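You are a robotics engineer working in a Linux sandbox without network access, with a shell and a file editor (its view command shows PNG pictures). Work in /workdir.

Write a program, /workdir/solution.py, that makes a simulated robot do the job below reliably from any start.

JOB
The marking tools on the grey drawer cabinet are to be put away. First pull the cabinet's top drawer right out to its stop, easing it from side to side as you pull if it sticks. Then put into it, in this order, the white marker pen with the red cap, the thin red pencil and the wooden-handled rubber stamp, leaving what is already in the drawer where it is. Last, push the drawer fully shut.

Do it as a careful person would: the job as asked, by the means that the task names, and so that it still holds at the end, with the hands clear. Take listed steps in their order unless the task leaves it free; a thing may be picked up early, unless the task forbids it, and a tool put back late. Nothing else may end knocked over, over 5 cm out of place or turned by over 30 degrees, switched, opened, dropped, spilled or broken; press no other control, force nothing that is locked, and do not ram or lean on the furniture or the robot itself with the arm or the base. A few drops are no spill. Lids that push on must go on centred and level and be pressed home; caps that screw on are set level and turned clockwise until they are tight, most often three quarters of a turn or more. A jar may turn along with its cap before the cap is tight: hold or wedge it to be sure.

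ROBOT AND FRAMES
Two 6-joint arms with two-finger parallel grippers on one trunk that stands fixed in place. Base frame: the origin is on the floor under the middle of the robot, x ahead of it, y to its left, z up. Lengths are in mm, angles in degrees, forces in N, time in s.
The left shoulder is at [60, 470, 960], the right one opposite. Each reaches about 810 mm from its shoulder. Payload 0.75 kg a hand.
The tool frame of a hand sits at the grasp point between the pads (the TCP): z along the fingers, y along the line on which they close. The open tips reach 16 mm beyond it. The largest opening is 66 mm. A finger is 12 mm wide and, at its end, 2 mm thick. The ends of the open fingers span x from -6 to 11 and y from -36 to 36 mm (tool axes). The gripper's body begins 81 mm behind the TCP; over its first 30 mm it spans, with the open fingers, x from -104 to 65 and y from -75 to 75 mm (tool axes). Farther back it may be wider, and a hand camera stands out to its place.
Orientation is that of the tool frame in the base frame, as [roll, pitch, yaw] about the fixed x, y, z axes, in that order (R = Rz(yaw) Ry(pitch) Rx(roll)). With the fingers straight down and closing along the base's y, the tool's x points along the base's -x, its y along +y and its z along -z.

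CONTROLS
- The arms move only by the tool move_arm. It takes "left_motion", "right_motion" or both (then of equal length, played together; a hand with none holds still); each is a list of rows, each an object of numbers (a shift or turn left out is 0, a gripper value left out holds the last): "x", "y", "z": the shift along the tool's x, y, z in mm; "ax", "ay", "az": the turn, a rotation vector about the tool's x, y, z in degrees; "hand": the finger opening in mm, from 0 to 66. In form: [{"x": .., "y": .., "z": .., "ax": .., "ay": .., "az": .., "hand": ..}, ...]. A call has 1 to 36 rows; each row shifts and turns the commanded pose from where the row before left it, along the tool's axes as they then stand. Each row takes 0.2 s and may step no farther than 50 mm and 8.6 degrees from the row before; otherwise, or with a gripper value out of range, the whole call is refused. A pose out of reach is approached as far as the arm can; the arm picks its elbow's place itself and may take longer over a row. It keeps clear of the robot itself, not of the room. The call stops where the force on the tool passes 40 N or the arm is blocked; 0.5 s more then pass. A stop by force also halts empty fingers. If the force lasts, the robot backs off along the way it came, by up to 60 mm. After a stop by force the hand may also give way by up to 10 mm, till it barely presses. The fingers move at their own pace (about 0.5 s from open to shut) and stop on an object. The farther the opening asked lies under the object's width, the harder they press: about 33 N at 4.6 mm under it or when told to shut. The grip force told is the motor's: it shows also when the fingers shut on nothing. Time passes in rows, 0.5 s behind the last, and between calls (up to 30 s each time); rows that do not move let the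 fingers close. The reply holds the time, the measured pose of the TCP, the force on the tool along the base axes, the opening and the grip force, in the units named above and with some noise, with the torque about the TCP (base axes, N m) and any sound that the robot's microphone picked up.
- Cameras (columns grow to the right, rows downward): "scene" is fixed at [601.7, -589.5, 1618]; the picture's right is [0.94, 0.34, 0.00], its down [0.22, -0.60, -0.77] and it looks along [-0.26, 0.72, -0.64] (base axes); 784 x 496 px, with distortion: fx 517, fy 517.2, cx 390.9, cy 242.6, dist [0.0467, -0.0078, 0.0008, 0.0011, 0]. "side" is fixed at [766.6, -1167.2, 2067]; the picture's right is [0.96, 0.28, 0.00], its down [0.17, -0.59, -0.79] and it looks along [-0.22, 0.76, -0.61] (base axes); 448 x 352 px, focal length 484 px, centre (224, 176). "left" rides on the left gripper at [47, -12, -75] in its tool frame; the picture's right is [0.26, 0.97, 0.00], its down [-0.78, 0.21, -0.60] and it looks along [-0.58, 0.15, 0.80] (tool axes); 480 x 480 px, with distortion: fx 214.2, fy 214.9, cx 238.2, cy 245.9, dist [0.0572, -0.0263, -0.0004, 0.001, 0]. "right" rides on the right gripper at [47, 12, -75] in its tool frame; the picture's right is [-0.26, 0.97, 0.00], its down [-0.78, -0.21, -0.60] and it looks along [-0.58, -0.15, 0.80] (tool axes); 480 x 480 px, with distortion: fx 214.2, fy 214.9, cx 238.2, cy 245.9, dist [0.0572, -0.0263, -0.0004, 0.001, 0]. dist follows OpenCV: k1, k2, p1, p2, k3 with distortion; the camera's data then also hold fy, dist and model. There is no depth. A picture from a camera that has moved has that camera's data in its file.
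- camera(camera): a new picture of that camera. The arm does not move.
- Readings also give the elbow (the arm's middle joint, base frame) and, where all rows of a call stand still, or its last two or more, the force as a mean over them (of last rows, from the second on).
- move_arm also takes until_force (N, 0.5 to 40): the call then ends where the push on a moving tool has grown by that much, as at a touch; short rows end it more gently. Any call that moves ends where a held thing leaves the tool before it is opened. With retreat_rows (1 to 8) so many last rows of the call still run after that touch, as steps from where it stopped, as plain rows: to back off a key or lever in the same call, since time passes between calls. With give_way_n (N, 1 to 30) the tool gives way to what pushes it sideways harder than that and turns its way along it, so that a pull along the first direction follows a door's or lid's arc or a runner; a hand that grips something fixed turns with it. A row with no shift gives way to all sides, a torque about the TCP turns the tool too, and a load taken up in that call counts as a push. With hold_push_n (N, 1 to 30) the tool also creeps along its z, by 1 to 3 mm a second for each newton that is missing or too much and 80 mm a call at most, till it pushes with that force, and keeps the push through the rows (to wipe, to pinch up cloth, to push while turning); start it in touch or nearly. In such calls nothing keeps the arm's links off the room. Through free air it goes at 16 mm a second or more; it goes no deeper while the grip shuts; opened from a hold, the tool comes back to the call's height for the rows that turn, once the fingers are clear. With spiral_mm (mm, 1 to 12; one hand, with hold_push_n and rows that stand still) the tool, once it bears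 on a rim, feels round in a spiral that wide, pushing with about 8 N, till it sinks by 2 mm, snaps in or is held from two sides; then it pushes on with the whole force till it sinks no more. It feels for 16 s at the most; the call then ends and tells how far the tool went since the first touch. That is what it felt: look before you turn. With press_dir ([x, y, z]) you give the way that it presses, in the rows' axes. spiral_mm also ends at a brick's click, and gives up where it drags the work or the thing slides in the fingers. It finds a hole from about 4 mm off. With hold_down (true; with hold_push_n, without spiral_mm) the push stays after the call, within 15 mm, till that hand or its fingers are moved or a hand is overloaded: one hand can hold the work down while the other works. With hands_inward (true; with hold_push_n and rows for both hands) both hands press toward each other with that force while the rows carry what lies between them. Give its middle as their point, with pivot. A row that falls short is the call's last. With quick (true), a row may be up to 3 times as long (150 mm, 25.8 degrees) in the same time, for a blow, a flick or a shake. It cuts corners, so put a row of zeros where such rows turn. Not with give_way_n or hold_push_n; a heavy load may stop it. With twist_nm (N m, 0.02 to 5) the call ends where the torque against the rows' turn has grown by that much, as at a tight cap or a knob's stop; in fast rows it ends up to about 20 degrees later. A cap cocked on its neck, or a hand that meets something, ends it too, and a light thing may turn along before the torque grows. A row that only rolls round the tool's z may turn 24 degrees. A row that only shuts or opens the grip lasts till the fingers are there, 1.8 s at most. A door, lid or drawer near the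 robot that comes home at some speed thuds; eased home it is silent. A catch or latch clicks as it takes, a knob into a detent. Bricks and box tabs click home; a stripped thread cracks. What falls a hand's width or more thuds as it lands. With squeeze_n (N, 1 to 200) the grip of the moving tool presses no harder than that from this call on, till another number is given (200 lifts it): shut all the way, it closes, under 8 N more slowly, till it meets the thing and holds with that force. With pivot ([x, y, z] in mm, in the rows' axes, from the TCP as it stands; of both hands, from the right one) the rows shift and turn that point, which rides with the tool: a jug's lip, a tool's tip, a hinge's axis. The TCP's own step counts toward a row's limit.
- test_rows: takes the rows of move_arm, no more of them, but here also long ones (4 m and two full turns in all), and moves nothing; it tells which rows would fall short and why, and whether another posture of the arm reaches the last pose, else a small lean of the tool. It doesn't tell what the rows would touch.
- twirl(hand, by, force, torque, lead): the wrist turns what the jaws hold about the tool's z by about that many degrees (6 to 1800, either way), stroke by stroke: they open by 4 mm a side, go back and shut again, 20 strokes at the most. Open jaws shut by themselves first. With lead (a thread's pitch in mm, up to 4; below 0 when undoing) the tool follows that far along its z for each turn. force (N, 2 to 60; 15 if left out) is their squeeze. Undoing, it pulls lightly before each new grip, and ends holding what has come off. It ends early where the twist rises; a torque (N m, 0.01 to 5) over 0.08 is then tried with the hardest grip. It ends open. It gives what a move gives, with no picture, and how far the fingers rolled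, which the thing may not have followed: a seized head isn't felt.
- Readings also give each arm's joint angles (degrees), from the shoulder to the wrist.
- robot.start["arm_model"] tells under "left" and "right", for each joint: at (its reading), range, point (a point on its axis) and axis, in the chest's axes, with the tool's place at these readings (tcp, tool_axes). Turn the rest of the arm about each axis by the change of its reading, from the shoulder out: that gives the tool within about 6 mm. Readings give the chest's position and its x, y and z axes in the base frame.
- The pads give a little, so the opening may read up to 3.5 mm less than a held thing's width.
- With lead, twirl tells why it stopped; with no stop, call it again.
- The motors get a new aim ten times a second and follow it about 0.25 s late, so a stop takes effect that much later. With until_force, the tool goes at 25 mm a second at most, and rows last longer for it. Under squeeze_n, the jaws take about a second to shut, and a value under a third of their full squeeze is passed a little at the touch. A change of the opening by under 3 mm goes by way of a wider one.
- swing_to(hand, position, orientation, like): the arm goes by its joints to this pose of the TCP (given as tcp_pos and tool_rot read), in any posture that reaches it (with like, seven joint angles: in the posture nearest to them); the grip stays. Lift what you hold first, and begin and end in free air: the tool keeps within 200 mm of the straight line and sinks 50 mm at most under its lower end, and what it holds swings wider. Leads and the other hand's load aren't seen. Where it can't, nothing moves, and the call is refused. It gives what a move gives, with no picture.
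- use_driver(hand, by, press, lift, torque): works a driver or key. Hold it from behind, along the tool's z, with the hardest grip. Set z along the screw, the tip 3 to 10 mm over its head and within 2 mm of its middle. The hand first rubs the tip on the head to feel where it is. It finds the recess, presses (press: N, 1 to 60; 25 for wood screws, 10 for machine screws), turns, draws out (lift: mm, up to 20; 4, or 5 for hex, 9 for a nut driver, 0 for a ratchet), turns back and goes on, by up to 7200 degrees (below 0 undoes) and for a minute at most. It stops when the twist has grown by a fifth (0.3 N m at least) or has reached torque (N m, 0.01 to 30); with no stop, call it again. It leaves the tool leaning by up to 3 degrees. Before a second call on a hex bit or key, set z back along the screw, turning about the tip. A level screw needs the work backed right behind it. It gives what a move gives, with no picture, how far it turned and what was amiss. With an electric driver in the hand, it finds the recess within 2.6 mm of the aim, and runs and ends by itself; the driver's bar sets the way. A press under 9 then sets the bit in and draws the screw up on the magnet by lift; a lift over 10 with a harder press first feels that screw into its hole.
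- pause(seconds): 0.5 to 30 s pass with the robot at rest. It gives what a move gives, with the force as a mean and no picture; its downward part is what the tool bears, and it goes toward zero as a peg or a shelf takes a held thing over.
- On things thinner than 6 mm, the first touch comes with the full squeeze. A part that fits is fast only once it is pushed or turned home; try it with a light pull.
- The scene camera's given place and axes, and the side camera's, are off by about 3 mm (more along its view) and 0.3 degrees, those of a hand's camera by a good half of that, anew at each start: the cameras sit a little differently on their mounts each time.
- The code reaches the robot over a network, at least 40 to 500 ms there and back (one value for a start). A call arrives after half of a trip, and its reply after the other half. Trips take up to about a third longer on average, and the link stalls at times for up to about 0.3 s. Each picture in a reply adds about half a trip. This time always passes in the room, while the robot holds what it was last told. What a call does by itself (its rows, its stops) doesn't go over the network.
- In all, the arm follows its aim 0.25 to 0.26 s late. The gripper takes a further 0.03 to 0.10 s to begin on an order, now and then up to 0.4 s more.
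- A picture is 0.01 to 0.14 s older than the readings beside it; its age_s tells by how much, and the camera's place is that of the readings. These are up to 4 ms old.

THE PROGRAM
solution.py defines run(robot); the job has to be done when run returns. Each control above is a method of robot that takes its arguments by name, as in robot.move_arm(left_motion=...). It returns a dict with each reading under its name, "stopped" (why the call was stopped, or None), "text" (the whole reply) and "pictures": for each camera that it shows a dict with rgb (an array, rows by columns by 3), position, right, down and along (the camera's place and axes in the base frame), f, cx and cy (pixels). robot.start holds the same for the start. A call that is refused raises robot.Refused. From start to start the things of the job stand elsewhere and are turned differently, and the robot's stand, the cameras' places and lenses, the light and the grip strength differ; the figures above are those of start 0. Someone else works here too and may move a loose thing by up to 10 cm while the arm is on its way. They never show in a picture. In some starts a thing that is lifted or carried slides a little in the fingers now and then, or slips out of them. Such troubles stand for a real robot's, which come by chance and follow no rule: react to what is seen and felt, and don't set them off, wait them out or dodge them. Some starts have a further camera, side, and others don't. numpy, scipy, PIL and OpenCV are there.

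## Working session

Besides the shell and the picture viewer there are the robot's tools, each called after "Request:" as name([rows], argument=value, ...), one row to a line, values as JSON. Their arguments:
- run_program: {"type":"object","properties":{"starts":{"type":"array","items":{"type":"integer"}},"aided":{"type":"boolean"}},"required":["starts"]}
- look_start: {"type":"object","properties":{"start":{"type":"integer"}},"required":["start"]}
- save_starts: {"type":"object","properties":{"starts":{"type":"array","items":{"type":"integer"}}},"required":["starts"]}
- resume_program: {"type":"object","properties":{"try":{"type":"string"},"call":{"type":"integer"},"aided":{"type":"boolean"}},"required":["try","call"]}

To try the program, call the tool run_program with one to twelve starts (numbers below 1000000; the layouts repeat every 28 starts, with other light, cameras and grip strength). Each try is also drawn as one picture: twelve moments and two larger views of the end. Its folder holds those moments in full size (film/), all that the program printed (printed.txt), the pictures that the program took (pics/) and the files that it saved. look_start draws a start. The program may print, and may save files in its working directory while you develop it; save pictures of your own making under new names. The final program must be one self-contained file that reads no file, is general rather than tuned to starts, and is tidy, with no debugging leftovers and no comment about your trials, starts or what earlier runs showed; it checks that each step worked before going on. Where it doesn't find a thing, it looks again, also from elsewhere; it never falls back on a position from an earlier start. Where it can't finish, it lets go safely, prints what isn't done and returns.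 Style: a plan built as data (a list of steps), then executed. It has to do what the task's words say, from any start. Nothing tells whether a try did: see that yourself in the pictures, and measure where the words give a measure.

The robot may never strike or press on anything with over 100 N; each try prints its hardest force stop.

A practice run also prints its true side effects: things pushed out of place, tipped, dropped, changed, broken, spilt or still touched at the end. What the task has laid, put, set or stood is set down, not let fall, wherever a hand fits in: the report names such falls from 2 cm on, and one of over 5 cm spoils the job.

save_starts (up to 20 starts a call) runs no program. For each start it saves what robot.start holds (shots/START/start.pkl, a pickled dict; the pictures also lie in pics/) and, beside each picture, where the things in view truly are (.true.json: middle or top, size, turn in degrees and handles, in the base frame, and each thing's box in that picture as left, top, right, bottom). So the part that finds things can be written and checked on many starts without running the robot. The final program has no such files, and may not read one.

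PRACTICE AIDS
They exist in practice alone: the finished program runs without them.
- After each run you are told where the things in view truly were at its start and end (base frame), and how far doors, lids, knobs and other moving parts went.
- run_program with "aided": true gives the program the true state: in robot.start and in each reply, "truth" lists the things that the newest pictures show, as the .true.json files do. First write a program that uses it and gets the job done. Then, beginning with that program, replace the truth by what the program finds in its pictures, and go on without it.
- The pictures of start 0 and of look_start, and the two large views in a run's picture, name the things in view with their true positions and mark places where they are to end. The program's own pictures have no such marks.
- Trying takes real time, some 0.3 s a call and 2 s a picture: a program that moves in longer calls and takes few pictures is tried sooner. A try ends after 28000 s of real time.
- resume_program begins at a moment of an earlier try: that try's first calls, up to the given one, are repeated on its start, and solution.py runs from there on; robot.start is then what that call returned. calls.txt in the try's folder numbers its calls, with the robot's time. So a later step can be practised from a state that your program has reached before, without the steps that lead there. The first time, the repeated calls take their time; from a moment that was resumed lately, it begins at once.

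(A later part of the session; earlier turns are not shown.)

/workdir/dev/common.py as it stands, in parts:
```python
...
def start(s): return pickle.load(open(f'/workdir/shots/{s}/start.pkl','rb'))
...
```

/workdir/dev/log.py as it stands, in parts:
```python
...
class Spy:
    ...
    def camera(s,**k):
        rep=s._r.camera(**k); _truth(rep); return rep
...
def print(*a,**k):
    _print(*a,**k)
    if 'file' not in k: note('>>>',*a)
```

View /workdir/runs/023_start39/film.png

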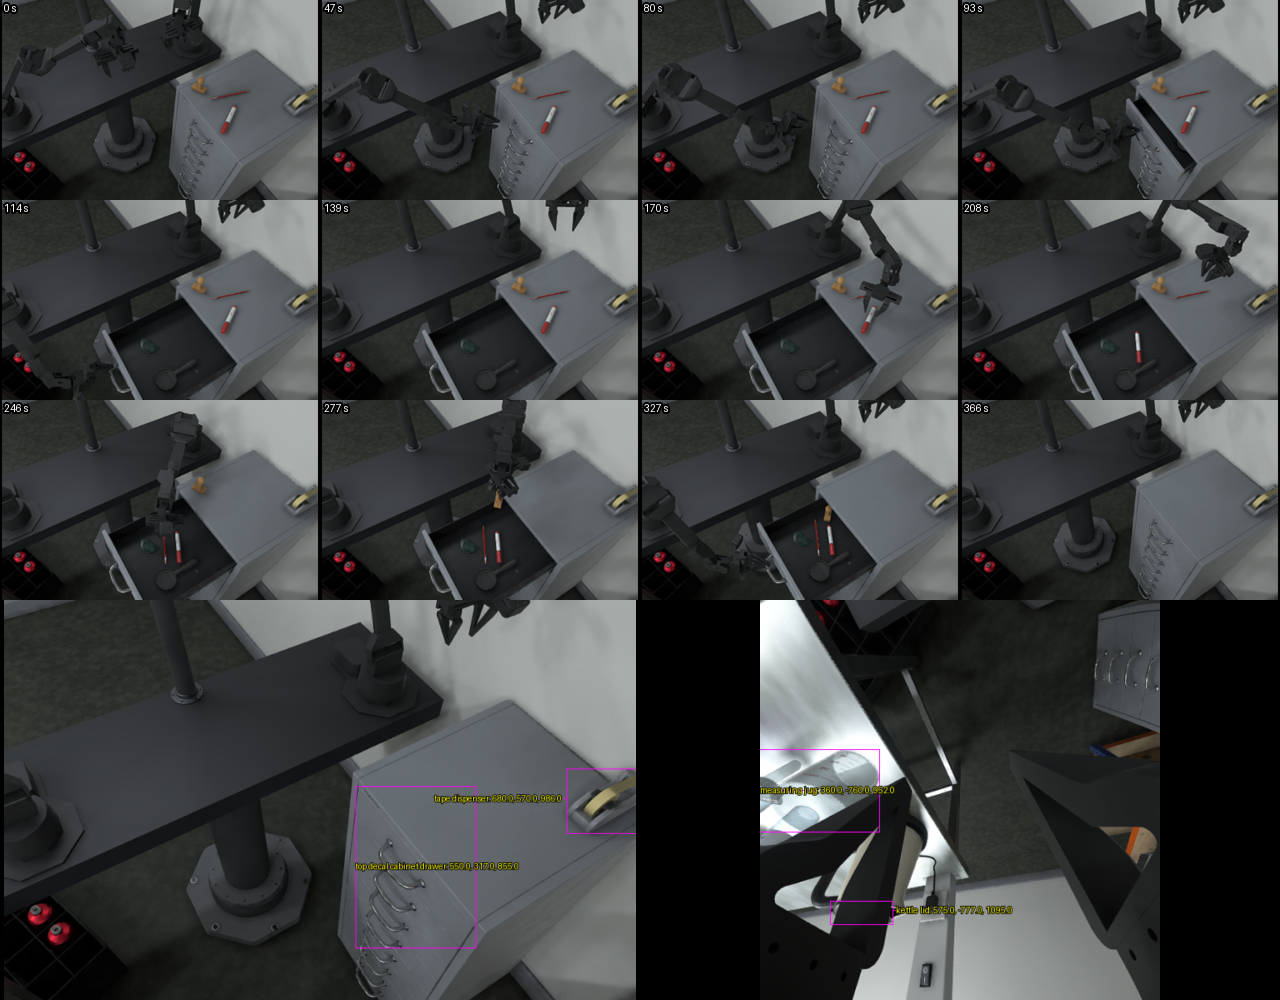

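```bash
cd /workdir && ls runs/023_start30/pics | head -24 | tr '\n' ' '; python - <<'E'
import cv2, numpy as np, glob
rows=[]
for r in ('runs/023_start39','runs/023_start30'):
    fs=[f for f in sorted(glob.glob(r+'/pics/*_right.png')) if not f.endswith('000_right.png')][:5]
    print(fs)
    ims=[]
    for f in fs:
        im=cv2.resize(cv2.imread(f),(380,380)); im=np.clip(im*1.4,0,255).astype(np.uint8)
        cv2.putText(im,f[-13:],(5,15),0,0.5,(0,255,255)); ims.append(im)
    rows.append(np.hstack(ims))
cv2.imwrite('/tmp/miss.png',np.vstack(rows))
E
cat dev/br.sh; cat dev/build.py; ls dev
```

```text
000_left.json 000_left.png 000_right.json 000_right.png 000_scene.json 000_scene.png 000_side.json 000_side.png 007_right.json 007_right.png 014_right.json 014_right.png 028_right.json 028_right.png 032_right.json 032_right.png 038_right.json 038_right.png 065_right.json 065_right.png 068_scene.json 068_scene.png 069_side.json 069_side.png ['runs/023_start39/pics/007_right.png', 'runs/023_start39/pics/013_right.png', 'runs/023_start39/pics/026_right.png', 'runs/023_start39/pics/029_right.png', 'runs/023_start39/pics/032_right.png']
['runs/023_start30/pics/007_right.png', 'runs/023_start30/pics/014_right.png', 'runs/023_start30/pics/028_right.png', 'runs/023_start30/pics/032_right.png', 'runs/023_start30/pics/038_right.png']
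#!/bin/bash
# brief: br.sh RUN...
for r in "$@"; do echo "== $r"; python3 - /workdir/runs/$r/log.txt <<'PY'
import sys,re
L=open(sys.argv[1]).read().split('\n'); out=[]; looks=0; t='0'
sq=lambda s:re.sub(r'\[ ','[',re.sub(r' \]',']',re.sub(r' +',' ',s.strip())))
for l in L:
    s=sq(l)
    m=re.match(r'([\d.]+) ([lr]) (\S+) n(\d+)',s)
    if m: t=m[1]
    if s.startswith('look'): looks+=1
    if s.startswith('>>>') and 'done:' not in s: out.append('\n'+t+' '+s)
    elif s.startswith('>>>'): out.append(f' |{t}s L{looks}\n')
    elif s.startswith('stroke'): out.append(' stroke '+s.split()[1][0]+' '+s.split()[-2])
    elif s.startswith('grasp'): out.append(re.sub(r'\[.*?\] ','',s,1).replace('grasp ',''))
    elif s.startswith('place'): out.append(' '+s.split(']')[0]+']')
    elif s.startswith('touch'): out.append(' T'+s.split()[-1][:-1])
    elif m:
        if 'pick_up/set_opening' in s or 'take_handle/set_opening' in s: out.append(' w'+re.search(r' w ([\d.]+)',s)[1])
        x=re.search(r' dr \S+ (.+)',s)
        if x and x[1] not in('heard: click',): out.append(f' <{t} {m[3].split("/")[0]} '+re.sub(r' \(the readings.*','',x[1]).replace('the force on the tool passed its limit at','F')[:90]+'>')
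print(''.join(out).rstrip())
PY
done
import sys,glob,re
# usage: build.py final | dev [extra.py]
s=''.join(open(f).read() for f in sorted(glob.glob('/workdir/src/[a-z]_*.py')))
if sys.argv[1]=='final':
    s=''.join(l for l in s.splitlines(True) if not l.rstrip().endswith('#DEV'))
elif sys.argv[1]=='fault':
    s+='\n'+open('/workdir/dev/log.py').read()+sys.argv[2]+'\n'+open('/workdir/dev/fault.py').read()
else:
    s+='\n'+''.join(open(f).read() for f in sys.argv[2:])+open('/workdir/dev/log.py').read()
open('/workdir/solution.py','w').write(s); compile(s,'solution.py','exec'); print(len(s.splitlines()),'lines')
a.png
b.png
bot0.py
br.sh
build.py
c1.png
c2.png
cabs.pkl
clutter.pkl
common.py
e1.py
e2.py
e3.py
edit.py
ev.py
fake.py
fault.py
fl.py
geo0.py
geo1.py
kin0.py
lg.sh
lib0.py
log.py
m0.png
m12.png
m18.png
m24.png
m6.png
mm.py
mv.py
o1.txt
o2.txt
o3.txt
rep.sh
s1.pkl
s2.pkl
show.py
src_bak1
src_bak2
src_bak3
sub.py
summ.py
summ2.py
t1.py
t10.py
t11.py
t12.py
t13.py
t14.py
t15.py
t16.py
t17.py
t18.py
t19.py
t2.py
t20.py
t21.py
t22.py
t23.py
t24.py
t25.py
t3.py
t4.py
t5.py
t6.py
t7.py
t8.py
t9.py
v1.py
v2.py
v3.py
v4.py
v5.py
v6.py
vis0.py
x1.py
x2.py
x3.py
x4.py
x5.py
```

View /tmp/miss.png

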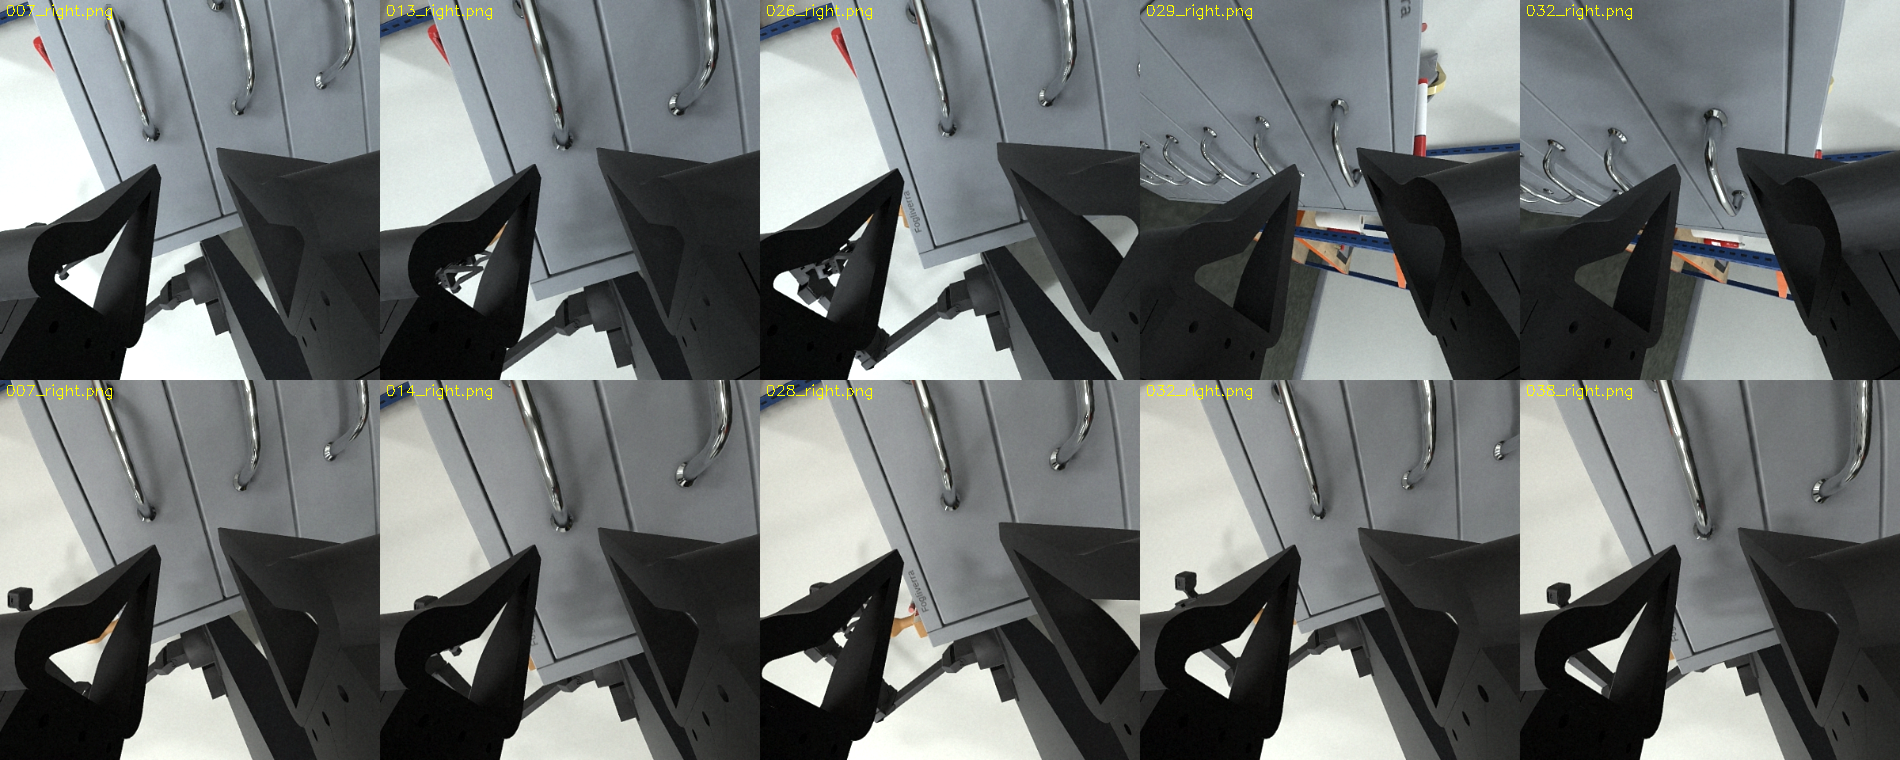

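```bash
cd /workdir && cp solution.py dev/final_023.py && cat > solution.py <<'E'
def run(robot):
    print(robot.start["text"])
    for c in ("right", "scene", "side"):
        robot.camera(camera=c)
    print(robot.pause(seconds=1)["text"])
E
```

```text
(no output)
```

Request:
resume_program(try="023_start39", call=14, aided=true)

```text
start 39: the program ran to its end; ended at 58 s after 4 calls; force stops 0; side effects: cabinet drawer8 is still touched; picture: runs/024_start39/film.png
truly, at the start (base frame, mm): top decal cabinet drawer middle [550.0, 317.0, 855.0], slid to 0.0 (shut 0.0, open 365.0); marker pen middle [590.0, 265.0, 959.0], turned -60.0 degrees; pencil middle [499.0, 353.0, 954.0], turned 74.0 degrees; rubber stamp middle [408.0, 257.0, 988.0], turned -154.0 degrees
truly, at the end (base frame, mm): top decal cabinet drawer middle [550.0, 317.0, 855.0], slid to -0.0 (shut 0.0, open 365.0); marker pen middle [590.0, 265.0, 959.0], turned -60.0 degrees; pencil middle [499.0, 353.0, 954.0], turned 74.0 degrees; rubber stamp middle [408.0, 257.0, 988.0], turned -154.0 degrees; second decal cabinet drawer middle [550.0, 317.0, 742.0], slid to 0.0 (shut 0.0, open 365.0); third decal cabinet drawer middle [550.0, 317.0, 628.0], slid to 0.0 (shut 0.0, open 365.0); fourth decal cabinet drawer middle [550.0, 317.0, 515.0], slid to 0.0 (shut 0.0, open 365.0); tape dispenser middle [680.0, 570.0, 986.0], turned -90.0 degrees
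truly, parts that move: top decal cabinet drawer slides from 0 (shut) to 365 (open) mm: 0 at the start, 0 to 0 on the way, -0 at the end; second decal cabinet drawer slides from 0 (shut) to 365 (open) mm: 0 at the start, 0 to 0 on the way, 0 at the end; third decal cabinet drawer slides from 0 (shut) to 365 (open) mm: 0 at the start, 0 to 0 on the way, 0 at the end; fourth decal cabinet drawer slides from 0 (shut) to 365 (open) mm: 0 at the start, 0 to 0 on the way, 0 at the end
time_s: 54.8
left_tcp_pos: [287.6, 470.9, 1155.8]
left_tool_rot: [-180.0, -0.9, -179.9]
left_contact_force: [4.7, 0.0, 1.5]
left_mean force: [4.54, -0.32, 2.18]
left_torque: [0.0, 0.02, 0.03]
left_gripper_width: 66.0
left_grip_force: 0.1
left_joint angles: [-0.2, -21.4, 0.0, 93.0, 0.0, 109.3, -0.2]
left_elbow: [5.9, 470.1, 1261.0]
right_tcp_pos: [498.7, 136.1, 886.4]
right_tool_rot: [-97.7, -0.4, -28.8]
right_contact_force: [-7.8, -11.3, 6.9]
right_mean force: [-10.01, -14.92, 5.84]
right_torque: [0.07, -0.08, 0.09]
right_gripper_width: 0.0
right_grip_force: 23.9
right_joint angles: [51.6, 60.1, 0.0, 58.8, 155.3, 23.0, 111.2]
right_elbow: [240.0, -243.1, 1058.1]
right joints allow a turn about the tool's z of: [60.0, -280.0]
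chest position: [0.0, 0.1, 960.1]
chest axes: [[1.0, 0.0, 0.0], [0.0, 1.0, 0.0], [0.0, 0.0, 1.0]]
time_s: 58.0
left_tcp_pos: [287.5, 470.9, 1155.9]
left_tool_rot: [-180.0, -0.9, -179.9]
left_contact_force: [4.8, -0.9, 1.6]
left_mean force: [3.98, -0.25, 1.58]
left_torque: [0.01, 0.0, 0.03]
left_gripper_width: 66.0
left_grip_force: 0.0
left_joint angles: [-0.2, -21.4, 0.0, 93.0, 0.0, 109.3, -0.2]
left_elbow: [5.9, 470.1, 1261.0]
right_tcp_pos: [498.7, 136.3, 886.2]
right_tool_rot: [-97.7, -0.4, -28.8]
right_contact_force: [-7.1, -9.9, 6.0]
right_mean force: [-7.07, -10.03, 5.11]
right_torque: [0.05, -0.05, 0.06]
right_gripper_width: 0.0
right_grip_force: 24.7
right_joint angles: [51.6, 60.2, 0.0, 58.7, 155.3, 23.0, 111.2]
right_elbow: [240.0, -243.1, 1058.1]
chest position: [0.0, 0.1, 960.1]
chest axes: [[1.0, 0.0, 0.0], [0.0, 1.0, 0.0], [0.0, 0.0, 1.0]]
```

Request:
resume_program(try="023_start30", call=16, aided=true)

```text
start 30: the program ran to its end; ended at 56 s after 4 calls; force stops 1, the hardest at 40 N; side effects: cabinet drawer8 is still touched; picture: runs/025_start30/film.png
truly, at the start (base frame, mm): top decal cabinet drawer middle [500.0, 317.0, 855.0], slid to 0.0 (shut 0.0, open 365.0); marker pen middle [446.0, 325.0, 959.0], turned -120.0 degrees; pencil middle [354.0, 265.0, 954.0], turned 86.0 degrees; rubber stamp middle [311.0, 240.0, 988.0], turned 81.0 degrees; measuring jug middle [310.0, -760.0, 952.0], turned -130.0 degrees; kettle lid middle [525.0, -777.0, 1095.0], turned to -0.0 degrees (shut 0.0, open 82.0); tape dispenser middle [596.0, 500.0, 986.0], turned -90.0 degrees; kettle switch middle [416.0, -792.0, 918.0], turned to 0.0 degrees (shut 0.0, open 14.0); second decal cabinet drawer middle [500.0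, 317.0, 742.0], slid to 0.0 (shut 0.0, open 365.0); kettle middle [515.0, -803.0, 994.0], turned -110.0 degrees
truly, at the end (base frame, mm): top decal cabinet drawer middle [500.0, 317.0, 855.0], slid to 0.0 (shut 0.0, open 365.0); marker pen middle [446.0, 325.0, 959.0], turned -120.0 degrees; pencil middle [354.0, 265.0, 954.0], turned 86.0 degrees; rubber stamp middle [311.0, 240.0, 988.0], turned 81.0 degrees; second decal cabinet drawer middle [500.0, 317.0, 742.0], slid to 0.0 (shut 0.0, open 365.0); third decal cabinet drawer middle [500.0, 317.0, 628.0], slid to 0.0 (shut 0.0, open 365.0); tape dispenser middle [596.0, 500.0, 986.0], turned -90.0 degrees; fourth decal cabinet drawer middle [500.0, 317.0, 515.0], slid to 0.0 (shut 0.0, open 365.0)
truly, parts that move: top decal cabinet drawer slides from 0 (shut) to 365 (open) mm: 0 at the start, 0 to 0 on the way, 0 at the end; kettle lid turns from 0 (shut) to 82 (open) degrees: -0 at the start, -0 to -0 on the way, -0 at the end; kettle switch turns from 0 (shut) to 14 (open) degrees: 0 at the start, 0 to 0 on the way, 0 at the end; second decal cabinet drawer slides from 0 (shut) to 365 (open) mm: 0 at the start, 0 to 0 on the way, 0 at the end; third decal cabinet drawer slides from 0 (shut) to 365 (open) mm: 0 at the start, 0 to 0 on the way, 0 at the end; fourth decal cabinet drawer slides from 0 (shut) to 365 (open) mm: 0 at the start, 0 to 0 on the way, 0 at the end
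time_s: 53.3
left_tcp_pos: [285.6, 471.6, 1157.4]
left_tool_rot: [179.9, -1.1, -179.9]
left_contact_force: [-1.6, -1.1, -2.9]
left_mean force: [5.02, -0.18, 1.34]
left_torque: [0.07, -0.39, 0.09]
left_gripper_width: 66.0
left_grip_force: 0.0
left_joint angles: [-0.3, -21.5, 0.0, 92.8, -0.1, 109.9, -0.3]
left_elbow: [4.9, 470.1, 1261.0]
right_tcp_pos: [447.0, 151.6, 888.2]
right_tool_rot: [-97.2, 4.6, -23.8]
right_contact_force: [-0.1, 1.8, 1.3]
right_mean force: [-13.71, -21.63, 7.34]
right_torque: [-0.34, 0.17, -0.21]
right_gripper_width: 0.0
right_grip_force: 25.8
right_joint angles: [54.9, 56.9, 0.0, 65.6, 154.1, 27.6, 116.4]
right_elbow: [223.1, -238.0, 1074.0]
right joints allow a turn about the tool's z of: [60.0, -290.0]
chest position: [-0.0, 0.2, 959.9]
chest axes: [[1.0, 0.0, 0.0], [0.0, 1.0, 0.0], [0.0, 0.0, 1.0]]
stops so far: 1, the hardest at 40 N
stopped in row 2 (right hand): the force on the tool passed its limit at 40 N (the readings are from after the stop); the commanded pose is now the measured one
time_s: 55.5
left_tcp_pos: [285.6, 471.6, 1157.5]
left_tool_rot: [-180.0, -1.1, -179.9]
left_contact_force: [-1.7, -0.7, -3.2]
left_mean force: [-1.66, -1.04, -3.24]
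left_torque: [0.04, -0.37, 0.1]
left_gripper_width: 66.0
left_grip_force: 0.0
left_joint angles: [-0.3, -21.5, 0.0, 92.8, -0.1, 109.9, -0.3]
left_elbow: [4.9, 470.1, 1261.0]
right_tcp_pos: [448.1, 150.7, 889.3]
right_tool_rot: [-96.9, 4.8, -23.8]
right_contact_force: [-0.6, 1.9, 1.3]
right_mean force: [-0.66, 1.22, 0.84]
right_torque: [-0.35, 0.17, -0.23]
right_gripper_width: 0.0
right_grip_force: 26.0
right_joint angles: [54.7, 56.9, 0.0, 65.6, 153.8, 28.0, 116.8]
right_elbow: [224.0, -238.0, 1073.8]
chest position: [-0.0, 0.2, 959.9]
chest axes: [[1.0, 0.0, 0.0], [0.0, 1.0, 0.0], [0.0, 0.0, 1.0]]
stops so far: 1, the hardest at 40 N
```

```bash
cd /workdir && cp dev/final_023.py solution.py && ls runs/024_start39/pics runs/025_start30/pics | tr '\n' ' '; python - <<'E'
import cv2, numpy as np, glob, json, sys
sys.path.insert(0,'/workdir')
import solution as S
rows=[]
for r,cx in (('runs/024_start39',550),('runs/025_start30',500)):
    ims=[]
    for c in ('right','scene','side'):
        f=sorted(glob.glob(r+f'/pics/*_{c}.png'))[-1]
        im=cv2.imread(f)
        if c!='right':
            j=json.load(open(f[:-3]+'json'))
            p=np.array([cx-50,140,880.])-j['position']
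            u=j.get('f',j.get('fx'))*p@j['right']/(p@j['along'])+j['cx']; v=j.get('f',j.get('fx'))*p@j['down']/(p@j['along'])+j['cy']
            w=70 if c=='scene' else 45
            im=cv2.getRectSubPix(im,(2*w,2*w),(float(u),float(v)))
        im=cv2.resize(im,(560,560),interpolation=cv2.INTER_CUBIC); im=np.clip(im*1.5,0,255).astype(np.uint8)
        ims.append(im)
    rows.append(np.hstack(ims))
cv2.imwrite('/tmp/miss2.png',np.vstack(rows))
E
```

```text
runs/024_start39/pics: 020_right.json 020_right.png 021_scene.json 021_scene.png 022_side.json 022_side.png  runs/025_start30/pics: 022_right.json 022_right.png 023_scene.json 023_scene.png 024_side.json 024_side.png 
```

View /tmp/miss2.png

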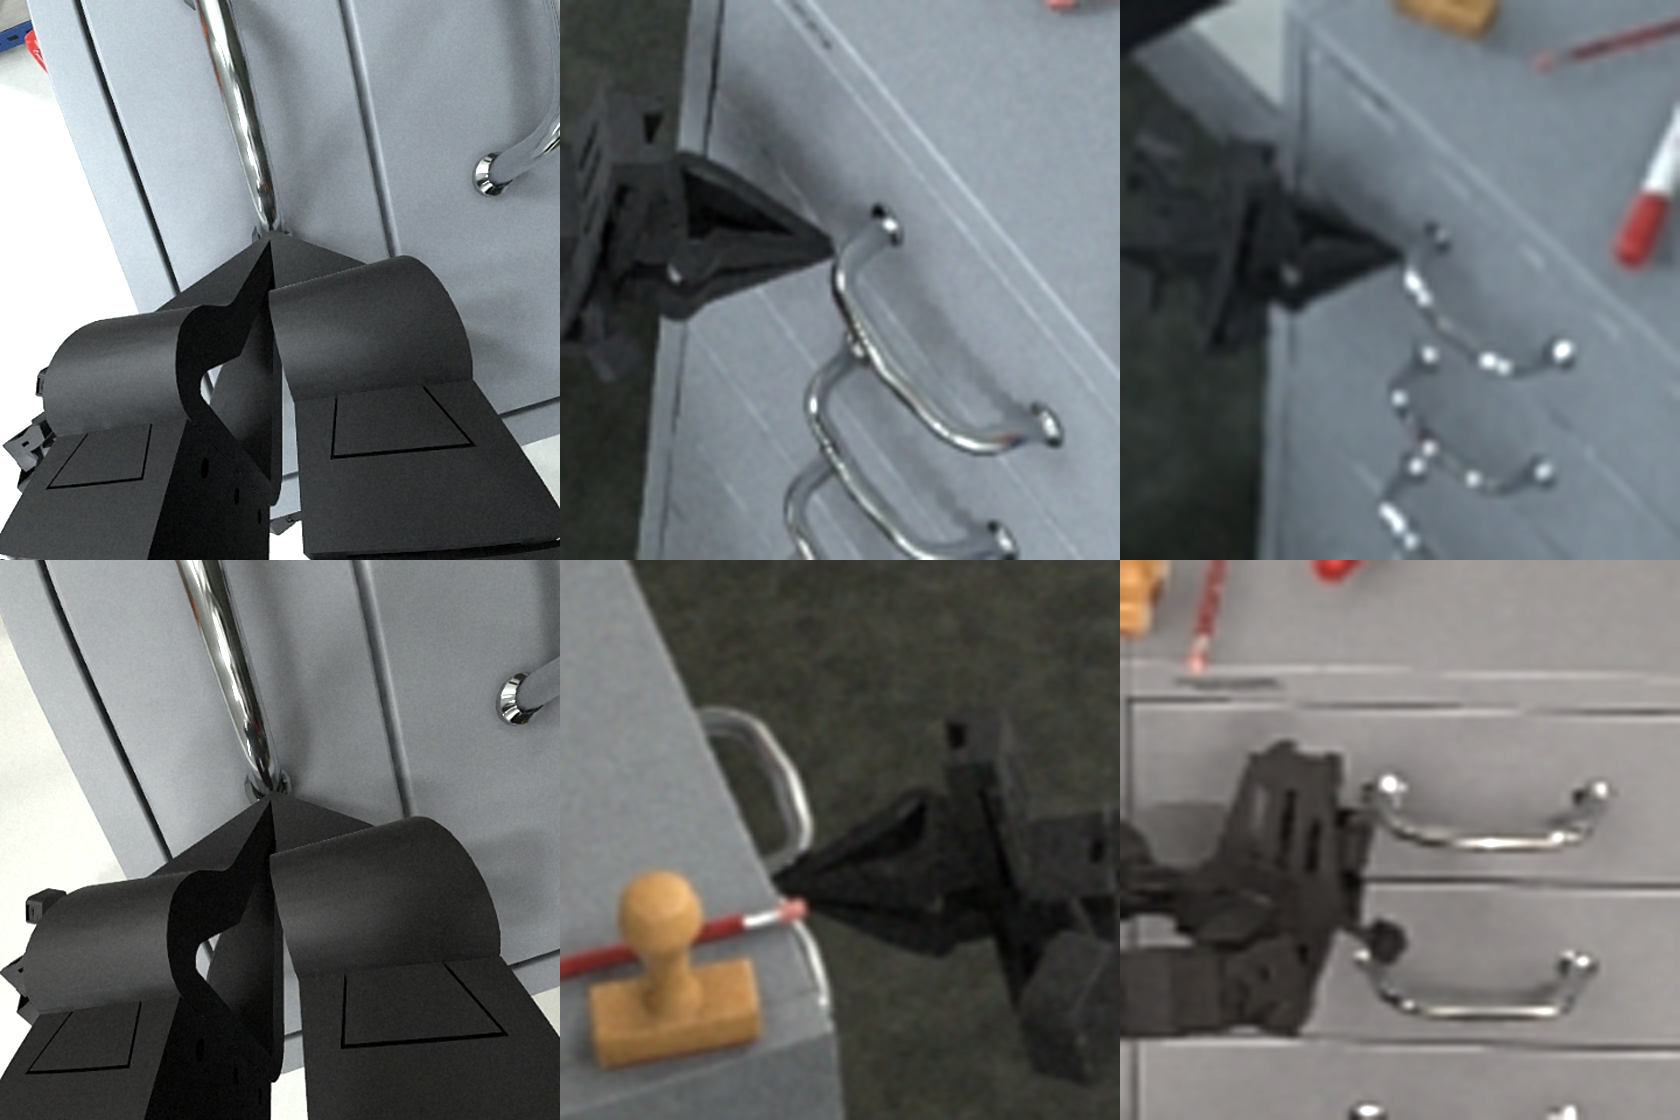

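```bash
cd /workdir && cat dev/fake.py | head -60; cat dev/common.py | head -50; ls shots | tr '\n' ' '
```

```text
exec(open('/workdir/dev/common.py').read())
def note(*a):
    if VERB: print(*[round(float(x),2) if isinstance(x,(float,np.floating)) else x for x in a])
VERB=True
def note_move(*a): pass
def note_look(*a): pass
def note_cabinet(*a): pass
class Fake:
    def __init__(s,n):
        s.start=start(n); s.P={k:rpose(s.start,k) for k in LK}; s.d=dict(s.start); s.rows=0; s.trace=[]
    def move_arm(s,left_motion=None,right_motion=None,**k):
        side='left' if left_motion else 'right'
        for r in left_motion or right_motion:
            p=np.array([r['x'],r['y'],r['z']]); a=np.array([r['ax'],r['ay'],r['az']])
            assert np.linalg.norm(p)<=50 and np.linalg.norm(a)<=8.6,(p,a)
            s.P[side]=s.P[side]@Pose(p,turn(a)); s.rows+=1; s.trace.append(s.P[side].p)
        s.d=dict(s.d); s.d[side+'_tcp_pos']=s.P[side].p; s.d[side+'_tool_rot']=Rotation.from_matrix(s.P[side].R).as_euler('xyz',True); s.d[side+'_gripper_width']=max(r['hand'],8)
        return s.d
STICTION=STICTION*0+1e-6
Hand.look=lambda s,*a,**k:(None,None)
def tbox(t,m=5): h=np.array(t['size'])/2+m; return Box(-h,h,Pose(np.array(t['centre']),turn(UP*t['yaw'])))
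def fakeroom(n):
    room=Room(Fake(n)); room.cabinet=true_cab(n); room.on_top=[tbox(t) for k,t in truth(n).items() if k in TN.values() or 'tape' in k]; return room
def note_found(*a): pass
def note_scan(*a): pass
Fake.Refused=RuntimeError
Fake.swing_to=lambda s,**k:s.d
def toolroom(n,rng=None):
    room=Room(Fake(n)); C=room.cabinet=true_cab(n); T=truth(n); room.out=TRAVEL
    room.top=Surface(C,TOP,(-HALF_WIDTH,0),(HALF_WIDTH,DEPTH),[(30,12)]*2,80,.014); room.top.boxes=[tbox(t,8) for k,t in T.items() if 'tape' in k]
    f=room.floor=Surface(C,FLOOR,(-INSIDE_HALF,-350),(INSIDE_HALF,42),[(6,6),(6,48)],45,.028)
    M=list(pickle.load(open('/workdir/dev/clutter.pkl','rb')).values())[1:]; f.clutter=M[n%len(M)].copy(); f.box_clutter()
    for k,tn in TN.items():
        t=T[tn]; sh=SHAPES[k][0]; room.tools[k]=Sighting(sh,Pose(np.array([*t['centre'][:2],TOP+sh.height]),turn(UP*t['yaw'])),1,1)
    return room
import sys,glob,json,pickle,time
exec(''.join(open(f).read() for f in sorted(glob.glob('/workdir/src/[a-y]_*.py'))))
np.set_printoptions(precision=1,suppress=True,linewidth=200)
def start(s): return pickle.load(open(f'/workdir/shots/{s}/start.pkl','rb'))
def truth(s):
    return {t['name']:t for f in glob.glob(f'/workdir/shots/{s}/pics/*.true.json') for t in json.load(open(f))['things']}
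def cab_of(t):
    o=unit(t['axis']); H=np.array(t['handles'][0])
    return Pose(np.array([H[0],H[1],0])-(41.5+t['now'])*o,np.column_stack([np.cross(-o,UP),-o,UP]))
def true_cab(s): return cab_of(truth(s)['top decal cabinet drawer'])
def gam(im,g=.7): return (255*(im/255.)**g).astype(np.uint8)
def draw(v,sc=1,g=.75):
    im=gam(cv2.resize(v.rgb,None,fx=sc,fy=sc),g)
    cs,_=cv2.findContours(cv2.resize(v.seen,None,fx=sc,fy=sc),cv2.RETR_LIST,cv2.CHAIN_APPROX_NONE); cv2.drawContours(im,cs,-1,(0,0,255),1)
    for p,g in zip(*getattr(v,'debug',([],[]))):
        cv2.circle(im,tuple(int(x) for x in np.rint((np.clip(p,-999,9999)+.5)*sc-.5)),1,(0,255,0) if g else (255,0,255),-1)
    return im
def grid(ims,n,name='dev/a.png'):
    h=max(i.shape[0] for i in ims); w=max(i.shape[1] for i in ims)
    ims=[np.pad(i,((0,h-i.shape[0]),(0,w-i.shape[1]),(0,0))) for i in ims]
    while len(ims)%n: ims.append(ims[0]*0)
    cv2.imwrite('/workdir/'+name,np.vstack([np.hstack(ims[i:i+n]) for i in range(0,len(ims),n)])[...,::-1])
def rpose(d,side): return Pose(np.array(d[side+'_tcp_pos'],float),Rotation.from_euler('xyz',d[side+'_tool_rot'],degrees=True).as_matrix())
_d=start(0); LK={s:Linkage(_d['arm_model'][s],np.array([0,0,960.])) for s in ('left','right')}
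def mkview(d,c):
    v=View(d['pictures'][c])
    if c in LK:
        P=rpose(d,c); v.pivot=P.p
        for f in np.split(P.place(finger_points(d[c+'_gripper_width'])),2): v.cover(f,5)
        v.seen[-20:]=0
    else:
        cube=np.array(list(product((-1,1),repeat=3)))*26
        for s in LK:
            P=rpose(d,s); links=LK[s].forward(LK[s].angles(P))[1]
            for a,b in ((LK[s].shoulder,links[5]),(links[5],links[-1])): v.cover(np.vstack([a+cube,b+cube]))
            v.cover(P.place(np.vstack([GRIPPER_BODY,finger_points(66)])))
    return v
TN={'marker':'marker pen','pencil':'pencil','stamp':'rubber stamp'}
def topgrey(v,C):
    P=C.place([(x,y,950) for x in range(-190,191,20) for y in range(15,440,20)]); uv=v.project(P); uv=uv[v.sample(v.seen,uv)>0]
    f=colour_features(v.rgb); return np.array([np.median(v.sample(f[...,k],uv)) for k in range(3)])

def loadlog(run):
    out=[]
    for e in pickle.load(open(f'/workdir/runs/{run}/log.pkl','rb')):
        v=View.__new__(View); v.__dict__.update(e['view']); v.pose=Pose(*e['pose']); v.grey=np.log(v.rgb.astype(np.float32).mean(2)+12)
        v.tag=e['tag']; v.truth=e['truth']; v.out=e['out']; v.cab=e['cab'] and Pose(*e['cab']); out.append(v)
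    return out
0 1 10 11 12 13 14 15 16 17 18 19 2 20 21 22 23 24 25 26 27 3 4 5 6 7 8 9 
```

```bash
cd /workdir && for r in runs/0*; do if [ -f $r/log.txt ]; then grep -a -A14 "^ *stroke" $r/log.txt | grep -a -E "stroke |take_handle/set_opening" | sed -E 's/ +/ /g' | awk -v r=$(basename $r) '/take_handle/{match($0,/ w [0-9.]+/); print r, s, substr($0,RSTART,RLENGTH); next}{s=$0}'; fi; done | cut -c1-150 | tail -90; cat dev/log.py | head -70
```

```text
007_start0 stroke left [-21.5 -43.6 876.5] [ 0.7 0.5 -0.5] 35.32 6.3  w 10.8
007_start0 stroke right [-17.5 -39.2 873.3] [ 0.3 0.9 -0.3] 365.0 11.65  w 7.3
008_start1 stroke right [-29.5 -37. 873.3] [ 0.3 0.9 -0.3] 365.0 6.02  w 7.9
008_start1 stroke right [-29.5 -37. 873.3] [ 0.3 0.9 -0.3] 0.0 6.02  w 8.4
008_start6 stroke right [-41.8 -38.7 875.7] [ 0.4 0.9 -0.3] 365.0 -2.67  w 9.6
008_start6 stroke right [-41.8 -38.7 875.7] [ 0.4 0.9 -0.3] 0.0 -2.67  w 10.8
010_start11 stroke right [-32.2 -43.3 874. ] [ 0.4 0.9 -0. ] 365.0 6.53  w 11.2
010_start11 stroke left [-16.4 -39.9 874. ] [ 0.8 0.6 -0. ] 0.0 12.65  w 8.8
010_start17 stroke left [ 0.7 -39.7 873.4] [ 0.3 0.9 -0.3] 70.65 -6.25  w 8.1
010_start17 stroke left [-70. 7.5 921. ] [ 0.3 -0. -1. ] 365.0 3.22  w 15.9
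010_start17 stroke left [ 0.7 -39.7 873.4] [ 0.3 0.9 -0.3] 0.0 14.85  w 8.4
010_start2 stroke right [-17.5 -39.1 873.7] [ 0.3 1. -0.2] 365.0 13.71  w 7.8
010_start2 stroke right [-17.5 -39.1 873.7] [ 0.3 1. -0.2] 0.0 13.71  w 7.8
010_start9 stroke left [-28.3 -37.8 873.7] [ 0.8 0.5 -0.1] 35.32 -7.03  w 11.6
011_start0 stroke right [-17.5 -39.1 873.7] [ 0.3 1. -0.2] 0.0 14.0  w 6.8
011_start11 stroke right [-32.2 -43.3 874. ] [ 0.4 0.9 -0. ] 0.0 6.53  w 11.2
013_start17 stroke left [-70. 7.5 921. ] [ 0.3 -0. -1. ] 365.0 3.22  w 20.0
013_start17 stroke left [-70. 7.5 921. ] [ 0.3 -0. -1. ] 82.42 -6.25  w 19.7
013_start17 stroke left [ 0.7 -39.7 873.4] [ 0.3 0.9 -0.3] 0.0 14.85  w 8.1
013_start2 stroke right [-17.5 -39.1 873.7] [ 0.3 1. -0.2] 0.0 13.71  w 7.8
013_start25 stroke right [-19.3 -45.7 874.9] [ 0.3 1. -0.2] 0.0 12.35  w 7.9
014_start3 stroke right [-39.2 -32.5 873.7] [ 0.4 0.9 -0.2] 0.0 15.28  w 8.6
014_start37 stroke left [-34.1 -41.4 875.3] [ 0.8 0.5 -0.3] 47.1 -2.31  w 11.5
014_start37 stroke right [-32.1 -43. 875.7] [ 0.4 0.8 -0.3] 365.0 6.94  w 9.0
014_start37 stroke right [-32.2 -43.2 874.9] [ 0.4 0.9 -0.2] 35.32 -5.13  w 10.6
014_start4 stroke right [ 0.3 -39.8 873. ] [ 0.2 0.9 -0.5] 0.0 19.16  w 8.7
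014_start5 stroke right [-29.5 -37. 873.3] [ 0.3 0.9 -0.3] 0.0 15.23  w 8.4
014_start6 stroke right [-41.9 -38.9 874.9] [ 0.4 0.9 -0.2] 365.0 9.45  w 11.2
014_start6 stroke right [-41.9 -38.9 874.9] [ 0.4 0.9 -0.2] 0.0 9.66  w 11.2
014_start9 stroke right [-42.7 -38.5 874.9] [ 0.5 0.8 -0.2] 365.0 9.21  w 9.5
015_start10 stroke right [-29.1 -37.1 873.7] [ 0.4 0.9 -0.2] 365.0 15.14  w 7.8
015_start10 stroke right [-29.1 -37.1 873.7] [ 0.4 0.9 -0.2] 0.0 14.35  w 8.1
015_start12 stroke right [-29.4 -36.9 873.7] [ 0.3 0.9 -0.2] 0.0 18.28  w 8.4
015_start13 stroke right [-17.8 -39.1 873.3] [ 0.1 0.9 -0.3] 0.0 19.86  w 8.3
015_start14 stroke right [-39.6 -32.5 873.4] [ 0.2 0.9 -0.3] 0.0 15.07  w 12.3
015_start15 stroke right [-32.2 -43.2 874.9] [ 0.4 0.9 -0.2] 0.0 11.56  w 9.7
015_start7 stroke right [-29.5 -37. 873.3] [ 0.3 0.9 -0.3] 0.0 15.82  w 8.6
015_start8 stroke right [-39.2 -32.5 873.7] [ 0.4 0.9 -0.2] 0.0 15.38  w 9.0
015_start9 stroke right [-32.1 -43. 875.7] [ 0.4 0.8 -0.3] 365.0 8.72  w 9.9
015_start9 stroke right [-32.1 -43. 875.7] [ 0.4 0.8 -0.3] 47.1 -3.83  w 10.9
015_start9 stroke left [-22. -43.1 876.1] [ 0.8 0.4 -0.4] 0.0 2.39  w 11.2
016_start44 stroke right [-17.5 -39.2 873.3] [ 0.3 0.9 -0.3] 0.0 14.96  w 8.3
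016_start46 stroke right [ 0.3 -39.6 873.3] [ 0.2 0.9 -0.3] 0.0 19.1  w 7.6
016_start47 stroke right [-29.4 -36.9 873.7] [ 0.3 0.9 -0.2] 0.0 19.04  w 7.0
016_start48 stroke right [-29.4 -36.9 873.7] [ 0.3 0.9 -0.2] 0.0 19.06  w 7.5
016_start49 stroke right [-39.2 -32.5 873.7] [ 0.4 0.9 -0.2] 0.0 15.82  w 8.5
016_start50 stroke right [-29.5 -37. 873.3] [ 0.3 0.9 -0.3] 0.0 14.86  w 7.9
017_start100003 stroke right [-32.2 -43.2 874.9] [ 0.4 0.9 -0.2] 0.0 11.83  w 10.2
017_start250017 stroke right [-29.5 -37. 873.3] [ 0.3 0.9 -0.3] 0.0 15.19  w 8.4
017_start51 stroke right [-29.5 -37. 873.3] [ 0.3 0.9 -0.3] 0.0 15.46  w 8.4
017_start512345 stroke right [-29.4 -36.9 873.7] [ 0.3 0.9 -0.2] 0.0 15.52  w 7.7
017_start52 stroke right [-29.5 -37. 873.3] [ 0.3 0.9 -0.3] 0.0 15.77  w 8.5
017_start54 stroke right [-29.4 -36.9 873.7] [ 0.3 0.9 -0.2] 0.0 15.87  w 7.3
017_start55 stroke right [-17.5 -39.2 873.3] [ 0.3 0.9 -0.3] 0.0 14.95  w 8.5
017_start777001 stroke right [-29.4 -36.9 873.7] [ 0.3 0.9 -0.2] 0.0 15.77  w 7.7
018_start0 stroke right [-29.4 -36.9 873.7] [ 0.3 0.9 -0.2] 0.0 15.5  w 6.8
018_start12 stroke right [-29.4 -36.9 873.7] [ 0.3 0.9 -0.2] 0.0 18.21  w 8.4
018_start20 stroke right [-29.4 -36.9 873.7] [ 0.3 0.9 -0.2] 0.0 18.95  w 7.5
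018_start3 stroke right [-39.2 -32.5 873.7] [ 0.4 0.9 -0.2] 0.0 15.18  w 9.0
019_start0 stroke right [-17.5 -39.2 873.3] [ 0.3 0.9 -0.3] 0.0 15.42  w 8.4
019_start0 stroke right [-29.4 -36.9 873.7] [ 0.3 0.9 -0.2] 0.0 16.18  w 7.0
020_start17 stroke left [ 0.7 -39.9 873.1] [ 0.3 0.8 -0.5] 70.65 0.31  w 7.8
020_start17 stroke left [-70. 7.5 921. ] [ 0.5 -0. -0.9] 365.0 9.84  w 15.9
020_start9 stroke left [-22.1 -43.4 875.6] [ 0.8 0.5 -0.3] 35.32 -1.19  w 11.9
021_start11 stroke right [-32.2 -43.2 874.9] [ 0.4 0.9 -0.2] 0.0 9.93  w 10.9
021_start17 stroke left [ 0.7 -39.7 873.4] [ 0.3 0.9 -0.3] 70.65 0.64  w 7.8
021_start17 stroke left [-70. 7.5 921. ] [ 0.5 -0. -0.9] 365.0 9.84  w 15.9
021_start17 stroke left [-70. 7.5 921. ] [ 0.5 -0. -0.9] 82.42 0.31  w 15.9
021_start17 stroke left [ 0.7 -39.9 873.1] [ 0.3 0.8 -0.5] 0.0 20.16  w 8.4
021_start25 stroke right [-39.2 -32.5 873.7] [ 0.4 0.9 -0.2] 0.0 12.72  w 7.2
021_start6 stroke right [-41.9 -38.9 874.9] [ 0.4 0.9 -0.2] 0.0 9.94  w 11.6
021_start9 stroke right [-32.1 -43. 875.7] [ 0.4 0.8 -0.3] 47.1 -7.26  w 10.2
022_start18 stroke right [ 0. -39.6 873.3] [ 0. 0.9 -0.3] 365.0 20.85  w 7.8
022_start18 stroke right [ 0.3 -39.6 873.3] [ 0.2 0.9 -0.3] 0.0 19.21  w 8.3
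022_start6 stroke right [-29.1 -37.1 873.7] [ 0.4 0.9 -0.2] 365.0 18.65  w 8.0
022_start6 stroke right [ 0. -39.6 873.3] [ 0. 0.9 -0.3] 365.0 20.85  w 8.0
022_start6 stroke right [-32.2 -43.2 874.9] [ 0.4 0.9 -0.2] 0.0 7.95  w 8.8
import pickle,time as _time
np.set_printoptions(precision=1,suppress=True,linewidth=220)
_LOG=[]; _MOV=[]; _F=open('log.txt','w'); _S={'truth':{}, 'n':0}
def note(*a):
    print(*[round(float(x),2) if isinstance(x,(float,np.floating)) else x for x in a],file=_F,flush=True)
def _truth(rep):
    for t in rep.get('truth',[]) or []: _S['truth'][t['name']]=t
def _dr():
    t=_S['truth'].get('top decal cabinet drawer'); return t and t['now']
def note_move(h,n,opt):
    l=h.readings; _truth(l)
    extra=[x[:330] for x in l['text'].split('\n') if not x.startswith(('left_','right_','chest','time_s','stops so far')) and 'joints allow' not in x]
    _MOV.append((l['time_s'],h.side,h.angles,h.arm.angles(h.aim),h.reading('contact_force'),h.reading('torque'),n,bool(l['stopped'])))
    import traceback; who='/'.join(f.name for f in traceback.extract_stack()[-5:-2])
    note(f" {l['time_s']} {h.side[0]} {who} n{n}",opt or '',h.pose.p,'lag',h.aim.p-h.read.p,'F',h.reading('contact_force'),'w',h.width,'dr',_dr(),*extra)
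def note_look(h,v,fit,prior):
    _S['n']+=1
    note(f' look{_S["n"]}',h.side[0],'err',h.error,'chg',fit.change,'sd',np.sqrt(np.diag(fit.doubt)),fit.matched,fit.share,fit.drawer_share)
    keep(f'look{_S["n"]}',v)
def keep(tag,v):
    r=_S.get('room')
    _LOG.append(dict(tag=tag,view={k:x for k,x in v.__dict__.items() if k not in('pose','grey')},pose=(v.pose.p,v.pose.R),truth=dict(_S['truth']),out=r and r.out,cab=r and r.cabinet and (r.cabinet.p,r.cabinet.R)))
def note_cabinet(room,merit):
    _S['room']=room; _truth(room.robot.start); note('cabinet',room.cabinet and room.cabinet.p,merit)
class Spy:
    def __init__(s,r): s._r=r
    def __getattr__(s,k): return getattr(s._r,k)
    def camera(s,**k):
        rep=s._r.camera(**k); _truth(rep); return rep
_run=run
def run(robot):
    t=_time.process_time()
    try: _run(Spy(robot))
    finally:
        pickle.dump(_LOG,open('log.pkl','wb')); pickle.dump(_MOV,open('mov.pkl','wb')); note('cpu',_time.process_time()-t)
_TN={'marker':'marker pen','pencil':'pencil','stamp':'rubber stamp'}
def note_found(room,name,found,known):
    if not found: return
    r=max(found,key=lambda t:t.merit); t=_S['truth'].get(_TN[name]); e=''
    if r.quality<.1 and not known: return
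    if t: e=((r.pose.p-t['centre'])@turn(UP*t['yaw']))[:2]
    note('   found',name,SHAPES[name].index(r.shape),room.cabinet.local(r.pose.p),'q',r.quality,'s',r.seen,'vs truth',e)
def note_scan(room,v):
    if v.pivot is None: _S['n']+=1; keep(f'look{_S["n"]}',v)
    _LOG[-1]['tools']={n:(SHAPES[n].index(t.shape),t.pose.p,t.pose.R) for n,t in room.tools.items()}
    _LOG[-1]['clutter']=[s.clutter.astype(np.float16) for s in room.surfaces]
    note('   scan',_S['n'],list(room.tools),[[(room.cabinet.local(b.frame.p)[:2].round().tolist(),(2*b.half[:2]).round().tolist()) for b in s.boxes] for s in room.surfaces])
_print=print
def print(*a,**k):
    _print(*a,**k)
    if 'file' not in k: note('>>>',*a)
```

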